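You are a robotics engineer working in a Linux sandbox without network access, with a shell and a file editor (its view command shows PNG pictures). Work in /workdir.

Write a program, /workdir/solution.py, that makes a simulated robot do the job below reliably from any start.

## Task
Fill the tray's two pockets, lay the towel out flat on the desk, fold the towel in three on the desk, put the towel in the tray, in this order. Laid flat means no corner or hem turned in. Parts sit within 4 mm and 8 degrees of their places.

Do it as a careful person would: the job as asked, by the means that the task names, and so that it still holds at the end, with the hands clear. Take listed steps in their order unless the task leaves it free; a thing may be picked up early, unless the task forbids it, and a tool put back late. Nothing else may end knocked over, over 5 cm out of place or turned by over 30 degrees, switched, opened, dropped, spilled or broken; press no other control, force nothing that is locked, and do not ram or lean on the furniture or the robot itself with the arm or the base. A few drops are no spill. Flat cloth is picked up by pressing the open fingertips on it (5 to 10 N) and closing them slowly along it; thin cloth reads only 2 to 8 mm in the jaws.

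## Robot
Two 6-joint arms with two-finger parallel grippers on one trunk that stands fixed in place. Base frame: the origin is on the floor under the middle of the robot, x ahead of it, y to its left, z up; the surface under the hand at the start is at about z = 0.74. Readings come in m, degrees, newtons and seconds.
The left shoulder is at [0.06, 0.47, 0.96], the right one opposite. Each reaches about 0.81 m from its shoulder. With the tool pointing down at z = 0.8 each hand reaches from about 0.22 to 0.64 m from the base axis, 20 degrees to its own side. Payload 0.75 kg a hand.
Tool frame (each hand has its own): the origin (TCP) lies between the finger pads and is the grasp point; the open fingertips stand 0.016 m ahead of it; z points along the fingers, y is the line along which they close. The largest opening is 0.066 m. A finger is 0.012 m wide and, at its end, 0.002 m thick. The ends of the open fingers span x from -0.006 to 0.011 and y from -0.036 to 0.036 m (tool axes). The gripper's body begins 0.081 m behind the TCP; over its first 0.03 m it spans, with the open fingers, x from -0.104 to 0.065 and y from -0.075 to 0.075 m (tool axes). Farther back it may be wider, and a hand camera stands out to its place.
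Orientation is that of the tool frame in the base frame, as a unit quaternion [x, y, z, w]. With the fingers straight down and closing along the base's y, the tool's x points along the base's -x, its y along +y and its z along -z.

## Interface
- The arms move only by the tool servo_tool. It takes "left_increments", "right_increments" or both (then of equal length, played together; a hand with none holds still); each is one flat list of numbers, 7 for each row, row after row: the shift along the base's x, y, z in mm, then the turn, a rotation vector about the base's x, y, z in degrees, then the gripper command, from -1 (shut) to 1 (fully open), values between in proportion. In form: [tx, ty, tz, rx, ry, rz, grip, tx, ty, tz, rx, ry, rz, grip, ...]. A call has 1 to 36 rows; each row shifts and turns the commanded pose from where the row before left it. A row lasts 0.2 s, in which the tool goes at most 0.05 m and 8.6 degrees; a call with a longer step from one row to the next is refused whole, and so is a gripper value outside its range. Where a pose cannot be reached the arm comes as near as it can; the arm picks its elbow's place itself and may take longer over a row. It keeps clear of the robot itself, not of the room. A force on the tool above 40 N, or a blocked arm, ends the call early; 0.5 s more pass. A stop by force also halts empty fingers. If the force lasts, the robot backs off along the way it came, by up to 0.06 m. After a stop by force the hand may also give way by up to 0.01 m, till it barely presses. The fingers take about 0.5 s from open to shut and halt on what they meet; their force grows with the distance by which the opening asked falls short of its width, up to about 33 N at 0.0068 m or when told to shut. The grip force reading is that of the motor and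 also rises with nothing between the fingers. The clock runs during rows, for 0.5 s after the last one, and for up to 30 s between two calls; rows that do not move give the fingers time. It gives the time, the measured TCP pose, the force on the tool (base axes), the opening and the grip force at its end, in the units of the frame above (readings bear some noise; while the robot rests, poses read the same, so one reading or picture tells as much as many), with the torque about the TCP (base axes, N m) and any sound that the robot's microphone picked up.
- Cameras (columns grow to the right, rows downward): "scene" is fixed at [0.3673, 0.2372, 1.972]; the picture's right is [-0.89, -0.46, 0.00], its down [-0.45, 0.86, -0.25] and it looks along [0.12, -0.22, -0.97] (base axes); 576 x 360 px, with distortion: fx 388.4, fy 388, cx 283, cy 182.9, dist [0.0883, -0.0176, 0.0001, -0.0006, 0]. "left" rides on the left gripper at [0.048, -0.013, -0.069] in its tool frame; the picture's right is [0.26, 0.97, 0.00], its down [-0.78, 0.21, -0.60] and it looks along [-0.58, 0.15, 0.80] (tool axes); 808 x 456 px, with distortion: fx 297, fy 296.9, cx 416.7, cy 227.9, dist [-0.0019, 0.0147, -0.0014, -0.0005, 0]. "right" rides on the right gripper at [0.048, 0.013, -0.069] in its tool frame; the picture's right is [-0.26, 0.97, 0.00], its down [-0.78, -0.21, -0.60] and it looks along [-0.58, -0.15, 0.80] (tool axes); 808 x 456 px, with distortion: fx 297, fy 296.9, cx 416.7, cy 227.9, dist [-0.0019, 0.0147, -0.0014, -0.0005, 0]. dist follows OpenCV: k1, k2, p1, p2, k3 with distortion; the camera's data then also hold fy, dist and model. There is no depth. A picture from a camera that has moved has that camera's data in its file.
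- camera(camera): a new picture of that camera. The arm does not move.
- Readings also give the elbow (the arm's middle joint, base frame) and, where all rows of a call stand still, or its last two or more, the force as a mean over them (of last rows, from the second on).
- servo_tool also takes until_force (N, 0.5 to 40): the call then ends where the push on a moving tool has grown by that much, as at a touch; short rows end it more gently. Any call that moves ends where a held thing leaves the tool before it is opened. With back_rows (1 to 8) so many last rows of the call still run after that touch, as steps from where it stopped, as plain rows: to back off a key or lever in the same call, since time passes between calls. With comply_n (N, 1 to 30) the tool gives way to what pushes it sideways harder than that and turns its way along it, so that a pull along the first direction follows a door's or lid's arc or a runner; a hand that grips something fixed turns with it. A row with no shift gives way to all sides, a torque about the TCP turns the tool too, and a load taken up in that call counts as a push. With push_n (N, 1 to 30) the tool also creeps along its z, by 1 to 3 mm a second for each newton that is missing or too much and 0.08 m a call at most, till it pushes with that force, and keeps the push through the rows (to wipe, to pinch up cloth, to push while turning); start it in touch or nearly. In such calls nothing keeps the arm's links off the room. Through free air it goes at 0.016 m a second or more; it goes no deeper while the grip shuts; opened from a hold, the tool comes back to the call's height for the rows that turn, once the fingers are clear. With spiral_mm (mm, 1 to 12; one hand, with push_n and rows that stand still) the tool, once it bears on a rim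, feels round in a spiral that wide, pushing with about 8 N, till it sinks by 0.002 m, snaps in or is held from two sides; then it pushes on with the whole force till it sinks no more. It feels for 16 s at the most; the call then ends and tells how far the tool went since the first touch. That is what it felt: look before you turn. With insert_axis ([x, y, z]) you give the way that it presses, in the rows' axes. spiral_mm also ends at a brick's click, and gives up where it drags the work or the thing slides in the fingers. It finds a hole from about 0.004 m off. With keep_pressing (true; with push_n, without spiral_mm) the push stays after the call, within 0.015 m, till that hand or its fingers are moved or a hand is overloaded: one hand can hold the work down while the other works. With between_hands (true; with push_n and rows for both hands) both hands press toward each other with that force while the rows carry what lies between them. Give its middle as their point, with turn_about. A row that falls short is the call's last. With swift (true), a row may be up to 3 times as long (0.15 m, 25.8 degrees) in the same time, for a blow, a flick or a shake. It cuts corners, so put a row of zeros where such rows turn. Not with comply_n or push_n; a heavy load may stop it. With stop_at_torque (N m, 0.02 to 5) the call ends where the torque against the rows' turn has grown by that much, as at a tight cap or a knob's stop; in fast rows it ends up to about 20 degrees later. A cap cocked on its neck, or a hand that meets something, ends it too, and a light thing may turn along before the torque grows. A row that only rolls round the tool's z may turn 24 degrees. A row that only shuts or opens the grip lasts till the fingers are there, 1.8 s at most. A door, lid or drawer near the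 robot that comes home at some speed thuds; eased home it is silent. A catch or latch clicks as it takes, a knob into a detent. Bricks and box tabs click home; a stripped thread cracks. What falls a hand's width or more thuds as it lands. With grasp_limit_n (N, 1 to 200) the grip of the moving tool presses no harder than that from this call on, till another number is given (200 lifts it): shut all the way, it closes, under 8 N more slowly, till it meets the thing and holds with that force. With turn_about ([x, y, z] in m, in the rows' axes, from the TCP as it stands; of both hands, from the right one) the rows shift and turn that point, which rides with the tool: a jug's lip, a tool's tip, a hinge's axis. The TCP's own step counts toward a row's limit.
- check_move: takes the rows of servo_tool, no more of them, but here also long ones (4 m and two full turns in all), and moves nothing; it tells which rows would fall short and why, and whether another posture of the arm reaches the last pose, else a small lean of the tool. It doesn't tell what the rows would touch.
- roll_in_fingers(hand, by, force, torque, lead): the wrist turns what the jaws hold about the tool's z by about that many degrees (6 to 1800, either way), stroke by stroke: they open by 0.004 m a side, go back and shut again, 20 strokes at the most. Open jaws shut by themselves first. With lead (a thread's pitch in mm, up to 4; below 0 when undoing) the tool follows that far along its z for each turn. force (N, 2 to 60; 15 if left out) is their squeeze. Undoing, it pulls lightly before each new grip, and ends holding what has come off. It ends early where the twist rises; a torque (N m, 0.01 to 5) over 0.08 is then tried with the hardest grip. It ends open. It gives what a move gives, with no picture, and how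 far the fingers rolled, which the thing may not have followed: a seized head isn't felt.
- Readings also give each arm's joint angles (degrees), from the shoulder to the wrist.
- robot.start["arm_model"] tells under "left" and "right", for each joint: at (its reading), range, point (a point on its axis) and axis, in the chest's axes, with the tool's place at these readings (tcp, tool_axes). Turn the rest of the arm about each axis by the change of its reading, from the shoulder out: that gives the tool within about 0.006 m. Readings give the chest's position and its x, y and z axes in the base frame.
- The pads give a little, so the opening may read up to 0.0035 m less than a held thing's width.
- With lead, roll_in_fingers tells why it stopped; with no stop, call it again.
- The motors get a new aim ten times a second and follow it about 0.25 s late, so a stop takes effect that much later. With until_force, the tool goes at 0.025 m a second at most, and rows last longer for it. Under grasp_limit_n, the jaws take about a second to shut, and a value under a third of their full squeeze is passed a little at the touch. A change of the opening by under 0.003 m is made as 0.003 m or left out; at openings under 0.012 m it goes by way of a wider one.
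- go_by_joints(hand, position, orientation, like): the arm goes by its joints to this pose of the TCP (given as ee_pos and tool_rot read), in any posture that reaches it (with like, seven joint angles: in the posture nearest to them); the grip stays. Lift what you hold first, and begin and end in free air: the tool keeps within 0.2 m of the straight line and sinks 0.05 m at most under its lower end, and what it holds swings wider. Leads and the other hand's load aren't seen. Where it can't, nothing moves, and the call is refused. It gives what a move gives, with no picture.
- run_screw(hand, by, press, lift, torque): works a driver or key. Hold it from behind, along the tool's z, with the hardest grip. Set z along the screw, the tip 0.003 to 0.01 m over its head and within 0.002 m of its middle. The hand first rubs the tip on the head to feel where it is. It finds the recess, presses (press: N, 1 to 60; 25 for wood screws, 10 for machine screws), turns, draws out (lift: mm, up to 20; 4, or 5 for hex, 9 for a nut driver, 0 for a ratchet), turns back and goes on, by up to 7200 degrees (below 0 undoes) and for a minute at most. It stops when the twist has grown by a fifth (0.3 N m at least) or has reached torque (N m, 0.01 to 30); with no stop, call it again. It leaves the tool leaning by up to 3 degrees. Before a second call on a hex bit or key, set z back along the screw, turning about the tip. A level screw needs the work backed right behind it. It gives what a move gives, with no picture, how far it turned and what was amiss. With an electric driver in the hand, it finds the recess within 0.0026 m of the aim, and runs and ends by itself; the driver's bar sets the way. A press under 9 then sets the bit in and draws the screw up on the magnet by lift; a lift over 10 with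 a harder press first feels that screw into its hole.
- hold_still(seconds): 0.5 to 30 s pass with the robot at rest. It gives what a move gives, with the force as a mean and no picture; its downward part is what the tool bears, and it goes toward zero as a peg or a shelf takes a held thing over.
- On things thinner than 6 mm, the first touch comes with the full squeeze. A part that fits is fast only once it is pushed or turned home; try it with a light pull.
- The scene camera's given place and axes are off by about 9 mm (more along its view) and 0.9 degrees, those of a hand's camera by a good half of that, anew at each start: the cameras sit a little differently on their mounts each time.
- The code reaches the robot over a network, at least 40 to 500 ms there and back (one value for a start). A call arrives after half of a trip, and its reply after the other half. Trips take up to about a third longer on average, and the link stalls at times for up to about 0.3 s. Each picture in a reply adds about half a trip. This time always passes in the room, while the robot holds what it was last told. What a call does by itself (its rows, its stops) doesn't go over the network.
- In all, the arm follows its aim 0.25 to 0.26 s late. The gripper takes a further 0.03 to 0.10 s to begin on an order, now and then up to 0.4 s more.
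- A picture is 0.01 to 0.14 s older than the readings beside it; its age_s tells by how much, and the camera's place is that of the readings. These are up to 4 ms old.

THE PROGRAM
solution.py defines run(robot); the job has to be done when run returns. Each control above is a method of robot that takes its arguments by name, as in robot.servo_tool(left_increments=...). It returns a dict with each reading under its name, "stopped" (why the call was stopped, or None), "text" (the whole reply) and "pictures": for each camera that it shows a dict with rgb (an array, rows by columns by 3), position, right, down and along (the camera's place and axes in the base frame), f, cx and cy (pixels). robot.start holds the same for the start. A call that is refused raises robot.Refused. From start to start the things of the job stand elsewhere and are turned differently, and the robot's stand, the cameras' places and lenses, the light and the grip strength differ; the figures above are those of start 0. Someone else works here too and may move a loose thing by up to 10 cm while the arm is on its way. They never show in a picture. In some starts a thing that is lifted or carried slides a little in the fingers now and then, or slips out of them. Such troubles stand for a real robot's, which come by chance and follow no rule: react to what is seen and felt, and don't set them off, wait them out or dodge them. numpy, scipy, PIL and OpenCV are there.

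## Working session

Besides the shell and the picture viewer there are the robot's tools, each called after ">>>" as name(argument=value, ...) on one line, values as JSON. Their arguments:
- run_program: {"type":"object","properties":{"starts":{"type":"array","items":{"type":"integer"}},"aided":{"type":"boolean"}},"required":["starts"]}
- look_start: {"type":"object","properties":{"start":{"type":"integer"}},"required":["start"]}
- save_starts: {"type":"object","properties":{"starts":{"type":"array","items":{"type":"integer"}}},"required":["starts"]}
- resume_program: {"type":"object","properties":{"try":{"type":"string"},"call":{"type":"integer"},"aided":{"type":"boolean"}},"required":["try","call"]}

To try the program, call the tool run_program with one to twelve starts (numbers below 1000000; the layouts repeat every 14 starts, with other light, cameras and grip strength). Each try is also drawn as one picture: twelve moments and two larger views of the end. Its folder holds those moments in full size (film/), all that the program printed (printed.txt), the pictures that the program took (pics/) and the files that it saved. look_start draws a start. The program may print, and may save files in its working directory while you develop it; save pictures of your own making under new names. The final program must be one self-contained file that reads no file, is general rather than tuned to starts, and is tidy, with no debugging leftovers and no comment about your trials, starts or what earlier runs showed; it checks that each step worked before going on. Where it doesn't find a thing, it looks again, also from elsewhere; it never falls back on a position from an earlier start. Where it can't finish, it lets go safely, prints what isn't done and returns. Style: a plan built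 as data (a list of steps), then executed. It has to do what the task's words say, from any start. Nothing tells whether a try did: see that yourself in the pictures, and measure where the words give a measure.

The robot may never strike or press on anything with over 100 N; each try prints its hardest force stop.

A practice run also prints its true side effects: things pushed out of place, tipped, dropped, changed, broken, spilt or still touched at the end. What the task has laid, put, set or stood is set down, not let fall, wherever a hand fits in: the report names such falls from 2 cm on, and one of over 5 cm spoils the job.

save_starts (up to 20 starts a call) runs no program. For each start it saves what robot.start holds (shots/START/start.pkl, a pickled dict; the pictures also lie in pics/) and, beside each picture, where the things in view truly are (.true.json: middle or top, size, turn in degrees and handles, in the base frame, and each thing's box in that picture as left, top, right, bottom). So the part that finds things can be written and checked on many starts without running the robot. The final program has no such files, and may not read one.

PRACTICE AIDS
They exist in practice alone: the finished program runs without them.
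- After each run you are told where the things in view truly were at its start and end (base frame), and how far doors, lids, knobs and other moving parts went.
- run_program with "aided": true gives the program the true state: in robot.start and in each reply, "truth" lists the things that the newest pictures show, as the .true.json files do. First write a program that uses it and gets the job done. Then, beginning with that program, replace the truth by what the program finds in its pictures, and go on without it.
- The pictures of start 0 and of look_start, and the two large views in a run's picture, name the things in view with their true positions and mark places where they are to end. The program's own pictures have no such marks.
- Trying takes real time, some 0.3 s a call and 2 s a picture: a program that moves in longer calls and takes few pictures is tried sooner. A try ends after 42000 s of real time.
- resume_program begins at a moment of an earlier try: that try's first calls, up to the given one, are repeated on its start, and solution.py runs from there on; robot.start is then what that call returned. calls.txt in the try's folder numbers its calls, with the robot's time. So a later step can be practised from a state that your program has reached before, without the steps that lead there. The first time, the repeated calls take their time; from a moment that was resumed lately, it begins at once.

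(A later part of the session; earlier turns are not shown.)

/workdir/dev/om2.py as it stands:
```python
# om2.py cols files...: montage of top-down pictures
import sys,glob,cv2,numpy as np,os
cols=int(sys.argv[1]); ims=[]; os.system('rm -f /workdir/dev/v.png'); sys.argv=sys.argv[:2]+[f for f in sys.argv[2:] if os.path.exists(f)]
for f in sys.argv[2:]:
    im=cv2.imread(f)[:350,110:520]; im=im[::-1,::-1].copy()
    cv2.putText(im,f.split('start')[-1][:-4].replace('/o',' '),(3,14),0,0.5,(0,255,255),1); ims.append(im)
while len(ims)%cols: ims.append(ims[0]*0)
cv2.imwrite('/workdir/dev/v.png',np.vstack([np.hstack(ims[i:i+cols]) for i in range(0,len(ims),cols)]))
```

View /workdir/dev/v.png

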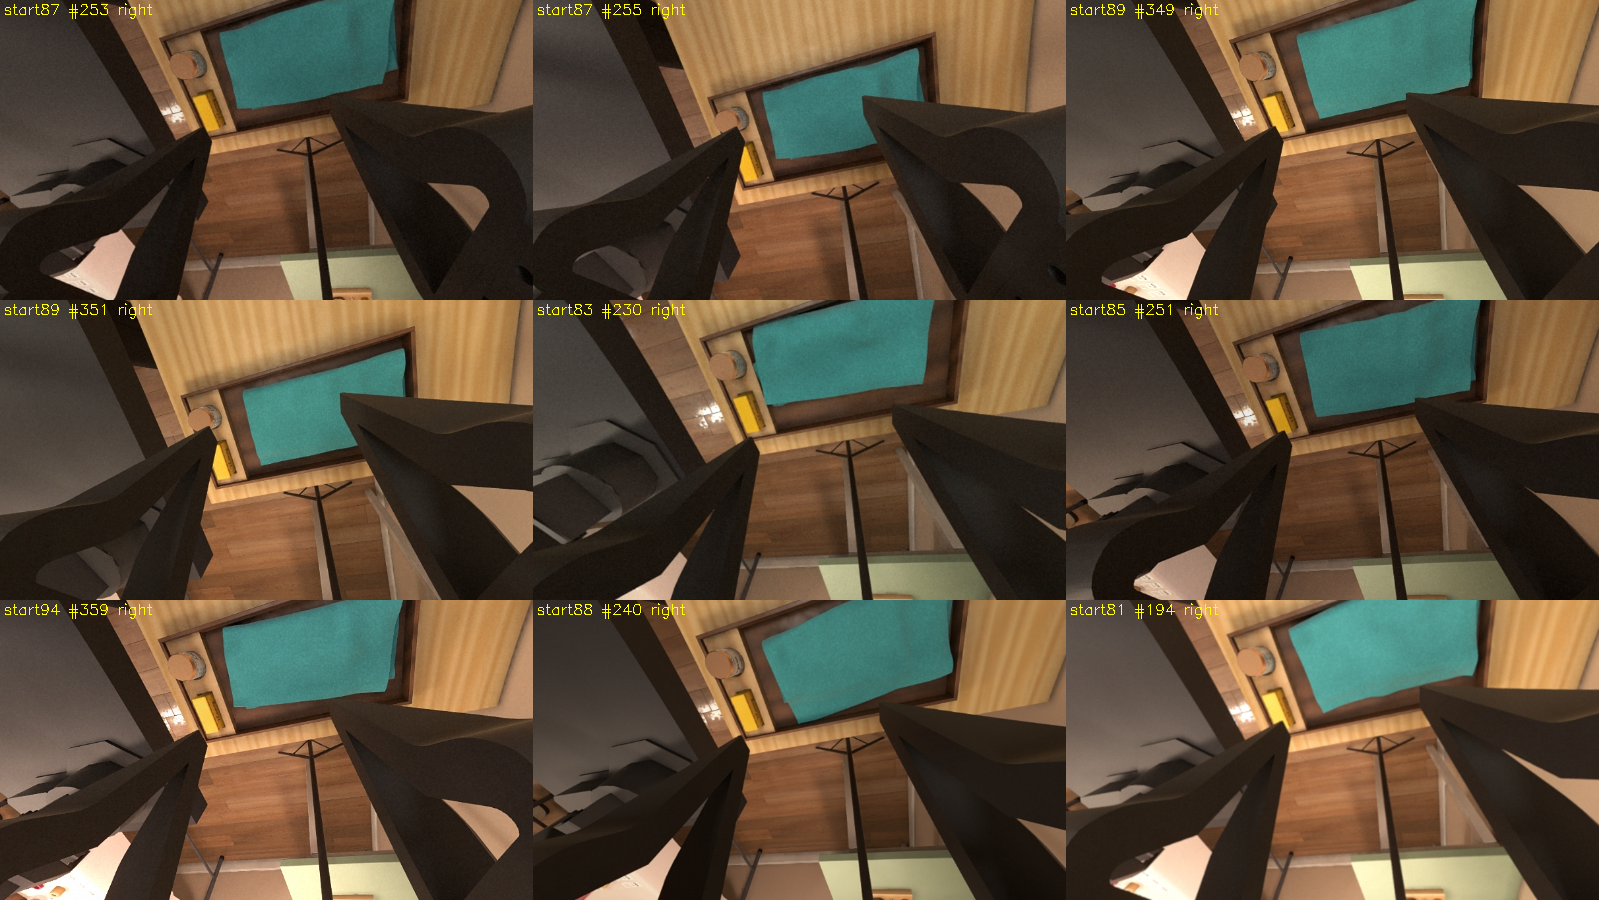

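```bash
cd /workdir; for s in 85 87 83; do sed -n '/> flatten/,/> fold_far/p' runs/019_start$s/log.txt | grep -E "outline \['left', 'right', 'scene'\]|lay_|shut|STOP|stretch|fold" | sed -e "s/outline \['left', 'right', 'scene'\]//" -e 's/guess [0-9]* //' | cut -c1-210; echo; done; sed -n '/> fold_near/,/> fold_far/p' runs/019_start85/log.txt | grep -E "pressed|STOP"; sed -n '/> fold_near/,/> check_f/p' runs/019_start89/log.txt | grep -vE "TOWEL" | cut -c1-230
```

```text
 249.9 #134   area 0.89 c [ 0.509 -0.013] L [382. 412.] W [202. 272.] stray 42 flat False corners (359,132 a110 b4) (313,-136 a89 b5) (739,91 a72 b3) (724,-111 a91 b2)
 260.3 #140  shut True left w 6.0 right w 5.4 span 0.217
 260.3 #140  > lay_away  0.215
 264.3 #141   < stretch  = 0.201 asked 0.215 F [ 4.4 -6.2  5.3] [4.8 7.1 5.7] w 4.2 5.4 [0.0s]
 271.9 #147   area 0.90 c [0.495 0.028] L [334. 386.] W [257. 273.] stray 24 flat False corners (358,178 a102 b13) (295,-88 a93 b1) (690,139 a91 b5) (679,-118 a79 b8)
 282.6 #153  shut True left w 4.8 right w 6.0 span 0.209
 282.6 #153  > lay_away  0.207
 286.6 #154   < stretch  = 0.192 asked 0.207 F [ 3.9 -7.2  5.1] [5.5 8.2 7.2] w 4.5 5.7 [0.0s]
 294.1 #160   area 0.87 c [0.504 0.025] L [323. 379.] W [251. 271.] stray 23 flat False corners (377,180 a120 b3) (301,-79 a91 b3) (696,131 a80 b18) (678,-119 a90 b6)
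 303.8 #165  shut True left w 4.8 right w 5.7 span 0.214
 303.8 #165  > lay_away  0.212
 307.9 #166   < stretch  = 0.196 asked 0.212 F [ 4.8 -9.8  6. ] [2.2 2.2 1.4] w 4.8 5.7 [0.0s]
 315.6 #172   area 0.89 c [0.5   0.022] L [324. 379.] W [261. 266.] stray 22 flat False corners (363,169 a124 b4) (301,-89 a94 b2) (685,139 a93 b6) (679,-122 a88 b5)
 326.3 #178  shut True left w 6.6 right w 4.5 span 0.209
 326.3 #178  > lay_away  0.207
 330.3 #179   < stretch  = 0.191 asked 0.207 F [ 6.  -8.   6.7] [5.6 8.  5.6] w 6.0 4.2 [0.0s]
 337.9 #185   area 0.92 c [0.496 0.026] L [383. 368.] W [258. 273.] stray 10 flat False corners (326,176 a90 b5) (301,-95 a93 b3) (706,134 a82 b7) (668,-121 a92 b5)
 347.8 #190  shut True left w 4.2 right w 4.2 span 0.234
 347.8 #190  > lay_toward  0.232 0.325
 362.5 #197   area 1.02 c [ 0.487 -0.002] L [413. 414.] W [272. 271.] stray 7 flat True corners (281,135 a90 b5) (275,-135 a90 b4) (694,130 a93 b5) (688,-142 a91 b3)
 362.5 #197 > fold_near_third 
 370.0 #202  STOPPED stopped in row 3 (right hand): the force on the tool passed its limit at 53 N (the readings are from after the stop); the commanded pose is now the measured one
 373.8 #204  shut False left w 30.3 right w 30.0 span 0.231
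 376.2 #208   area 1.01 c [ 0.475 -0.002] L [407. 408.] W [272. 265.] stray 9 flat True corners (271,136 a93 b2) (269,-129 a96 b5) (679,131 a95 b3) (676,-141 a91 b4)
 386.2 #213  shut True left w 4.2 right w 5.4 span 0.226
 395.7 #221   area 0.70 c [0.403 0.   ] L [281. 281.] W [270. 272.] stray 6 flat False corners (262,137 a91 b2) (261,-135 a93 b2) (543,135 a94 b3) (542,-135 a92 b5)
 395.7 #221 > fold_far_third 

 327.7 #173   area 0.62 c [0.569 0.01 ] L [259. 259.] W [240. 270.] stray 35 flat False corners (473,167 a87 b5) (417,-97 a92 b5) (726,109 a85 b14) (675,-125 a89 b6)
 339.3 #179  shut True left w 5.9 right w 5.3 span 0.232
 339.3 #179  > lay_away  0.230
 343.6 #180   < stretch  = 0.215 asked 0.230 F [ 5.2 -7.4  6.9] [4.7 7.5 8. ] w 5.9 5.3 [0.0s]
 351.5 #186   area 1.01 c [0.508 0.002] L [414. 413.] W [257. 277.] stray 14 flat False corners (314,153 a91 b1) (293,-124 a91 b1) (727,125 a88 b5) (706,-131 a98 b3)
 362.1 #191  shut True left w 3.9 right w 3.9 span 0.240
 362.1 #191  > lay_toward  0.238 0.325
 376.7 #198   area 0.95 c [ 0.46  -0.001] L [389. 383.] W [275. 271.] stray 6 flat False corners (269,139 a87 b6) (261,-132 a86 b5) (657,131 a90 b3) (644,-143 a94 b2)
 387.3 #203  shut True left w 2.8 right w 5.6 span 0.239
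 387.3 #203  > lay_toward  0.237 0.325
 402.1 #210   area 1.03 c [0.487 0.002] L [413. 413.] W [278. 271.] stray 8 flat True corners (279,135 a89 b6) (277,-135 a87 b4) (692,141 a92 b3) (689,-137 a92 b3)
 402.1 #210 > fold_near_third 
 412.7 #215  shut True left w 2.8 right w 5.6 span 0.235
 422.8 #223   area 0.73 c [0.396 0.005] L [293. 290.] W [276. 271.] stray 7 flat False corners (252,141 a92 b5) (247,-129 a92 b4) (545,140 a92 b2) (537,-135 a91 b4)
 422.8 #223 > fold_far_third 

 328.4 #161   area 0.57 c [ 0.541 -0.034] L [215. 342.] W [192. 271.] stray 46 flat False corners (465,104 a89 b3) (369,-149 a74 b11) (679,82 a120 b1) (709,-108 a84 b9)
 342.5 #168  shut True left w 4.3 right w 4.7 span 0.224
 342.5 #168  > lay_away  0.222
 346.7 #169   < stretch  = 0.208 asked 0.222 F [ 6.8 -9.7  8.4] [5.5 7.9 6.6] w 4.3 4.7 [0.0s]
 354.8 #175   area 0.80 c [ 0.527 -0.005] L [363. 303.] W [264. 276.] stray 34 flat False corners (331,99 a91 b2) (405,-167 a91 b3) (692,133 a84 b6) (705,-130 a88 b6)
 366.4 #180  shut True left w 7.4 right w 4.0 span 0.236
 366.4 #180  > lay_toward  0.234 0.325
 381.8 #187   area 1.02 c [ 0.476 -0.002] L [417. 416.] W [273. 263.] stray 11 flat True corners (262,131 a87 b4) (269,-132 a89 b8) (679,137 a87 b6) (685,-136 a90 b4)
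 381.8 #187 > fold_near_third 
 393.1 #192  shut True left w 6.2 right w 4.0 span 0.234
 403.4 #200   area 0.72 c [ 0.416 -0.012] L [290. 282.] W [274. 271.] stray 7 flat False corners (273,127 a94 b2) (272,-145 a96 b1) (563,118 a92 b4) (554,-155 a92 b2)
 403.4 #200 > fold_far_third 

 368.8 #201  pressed left [  0.291   0.115   0.757 -90.      5.    -12.   ] deeper 0.0 miss [-1.1  3.2  2.8] F [-5.0, 11.2, 19.7]
 368.8 #201  pressed right [ 0.285 -0.116  0.757 86.954  5.631 11.717] deeper 0.0 miss [-2.6 -4.1  3.2] F [-6.7, -13.7, 27.1]
 370.0 #202  STOPPED stopped in row 3 (right hand): the force on the tool passed its limit at 53 N (the readings are from after the stop); the commanded pose is now the measured one
 382.7 #212  pressed left [  0.281   0.115   0.757 -90.      5.    -12.   ] deeper 0.0 miss [-3.8  3.1  3. ] F [-5.2, 9.7, 21.8]
 382.7 #212  pressed right [ 0.278 -0.111  0.757 90.657  4.862 12.057] deeper 0.0 miss [ 0.  -4.4  3.1] F [-4.2, -11.9, 16.7]
 548.3 #282 > fold_near_third 
 551.9 #285  outline ['left', 'right', 'scene', 'left', 'right'] area 1.02 c [ 0.484 -0.002] L [413. 412.] W [275. 267.] stray 7 guess 4 flat True corners (273,130 a88 b7) (279,-137 a92 b4) (686,138 a92 b3) (690,-137 a93 b2)
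 556.2 #287  pressed left [  0.283   0.11    0.757 -88.407   5.332 -11.856] deeper 0.0 miss [0.  4.2 3. ] F [-3.9, 7.5, 14.0]
 556.2 #287  pressed right [ 0.288 -0.116  0.756 91.05   4.779 12.09 ] deeper 1.0 miss [-0.5 -3.3  2. ] F [-1.8, -6.8, 12.2]
 559.3 #288  shut True left w 5.6 right w 5.6 span 0.230
 561.5 #290  outline ['scene'] area 0.73 c [ 0.4 -0. ] L [260. 264.] W [272. 273.] stray 53 guess 43 flat False corners (286,138 a124 b5) (282,-136 a133 b9) (545,132 a89 b5) (546,-140 a95 b1)
 568.8 #296  outline ['left', 'right', 'scene'] area 0.70 c [ 0.404 -0.002] L [284. 281.] W [274. 275.] stray 5 guess 2 flat False corners (261,136 a90 b2) (264,-139 a92 b2) (544,135 a90 b4) (545,-139 a92 b3)
 568.8 #296 > fold_far_third 
 571.9 #299  outline ['left', 'right', 'scene', 'left', 'right'] area 0.70 c [ 0.404 -0.003] L [283. 281.] W [275. 274.] stray 5 guess 2 flat False corners (261,135 a91 b1) (264,-139 a92 b2) (544,135 a91 b1) (545,-140 a92 b2)
 576.3 #301  pressed left [  0.535   0.114   0.753 -88.443  -4.672 -12.131] deeper 4.0 miss [-1.6 -0.5  5.4] F [-0.3, 1.6, 12.1]
 576.3 #301  pressed right [ 0.536 -0.119  0.753 88.901 -4.769 12.094] deeper 4.0 miss [-2.1 -1.5  4.9] F [-13.8, -10.8, 11.6]
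 583.3 #304  shut False left w 29.7 right w 30.1 span 0.234
 585.9 #308  outline ['left', 'right', 'scene'] area 0.68 c [ 0.411 -0.003] L [275. 278.] W [265. 274.] stray 7 guess 2 flat False corners (275,135 a92 b2) (276,-139 a93 b2) (550,131 a92 b3) (553,-134 a91 b4)
 589.1 #311  outline ['left', 'right', 'scene', 'left', 'right'] area 0.68 c [ 0.411 -0.003] L [274. 276.] W [266. 276.] stray 8 guess 2 flat False corners (276,136 a92 b2) (276,-140 a93 b2) (549,131 a91 b2) (552,-135 a91 b4)
 593.5 #313  pressed left [  0.54    0.11    0.753 -90.     -5.    -12.   ] deeper 3.4 miss [-2.  -0.6  5.4] F [-8.1, 5.4, 9.2]
 593.5 #313  pressed right [ 0.542 -0.115  0.753 92.56  -5.62  13.763] deeper 4.0 miss [-0.8  1.3  5.1] F [-6.6, -5.3, 8.1]
 600.3 #316  shut False left w 30.4 right w 30.4 span 0.223
 601.5 #317  SHORT  as far as the arm can: row 2 (row 2: the arm is stretched; short by 0.012 m and 0.0 degrees) | right_ee_pos: [0.5468, -0.1189, 0.8927] | right_tool_rot: [0.727, -0.683, -0.055, -0.036
 601.5 #320  outline ['left', 'right', 'scene'] area 0.70 c [ 0.413 -0.003] L [270. 270.] W [272. 279.] stray 21 guess 4 flat False corners (284,138 a96 b7) (286,-141 a121 b0) (555,133 a98 b1) (556,-139 a92 b1)
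 604.1 #323  outline ['left', 'right', 'scene', 'left', 'right'] area 0.70 c [ 0.413 -0.003] L [271. 271.] W [269. 277.] stray 20 guess 4 flat False corners (284,138 a95 b7) (284,-140 a124 b0) (555,132 a94 b0) (555,-137 a92 b3)
 608.5 #325  pressed left [  0.546   0.112   0.753 -90.     -5.    -16.   ] deeper 4.0 miss [-2.7 -2.8  5.8] F [-11.7, 7.8, 7.9]
 608.5 #325  pressed right [ 0.545 -0.117  0.753 90.944 -5.23  13.916] deeper 4.0 miss [-3.7  3.2  5.1] F [-15.1, -10.4, 10.9]
 611.5 #326  shut True left w 4.2 right w 5.3 span 0.229
 616.8 #328 > check_folds 
```

```bash
cd /workdir; F=""; for s in 85 87 83; do for c in $(sed -n '/> flatten/,/> fold_near/p' runs/019_start$s/log.txt | grep -E "outline \['left', 'right', 'scene'\]" | sed -e 's/.*#\([0-9]*\).*/\1/'); do F="$F runs/019_start$s/o${c}_flatten.png"; done; done; python3 dev/om2.py 4 $F
```

```text
(no output)
```

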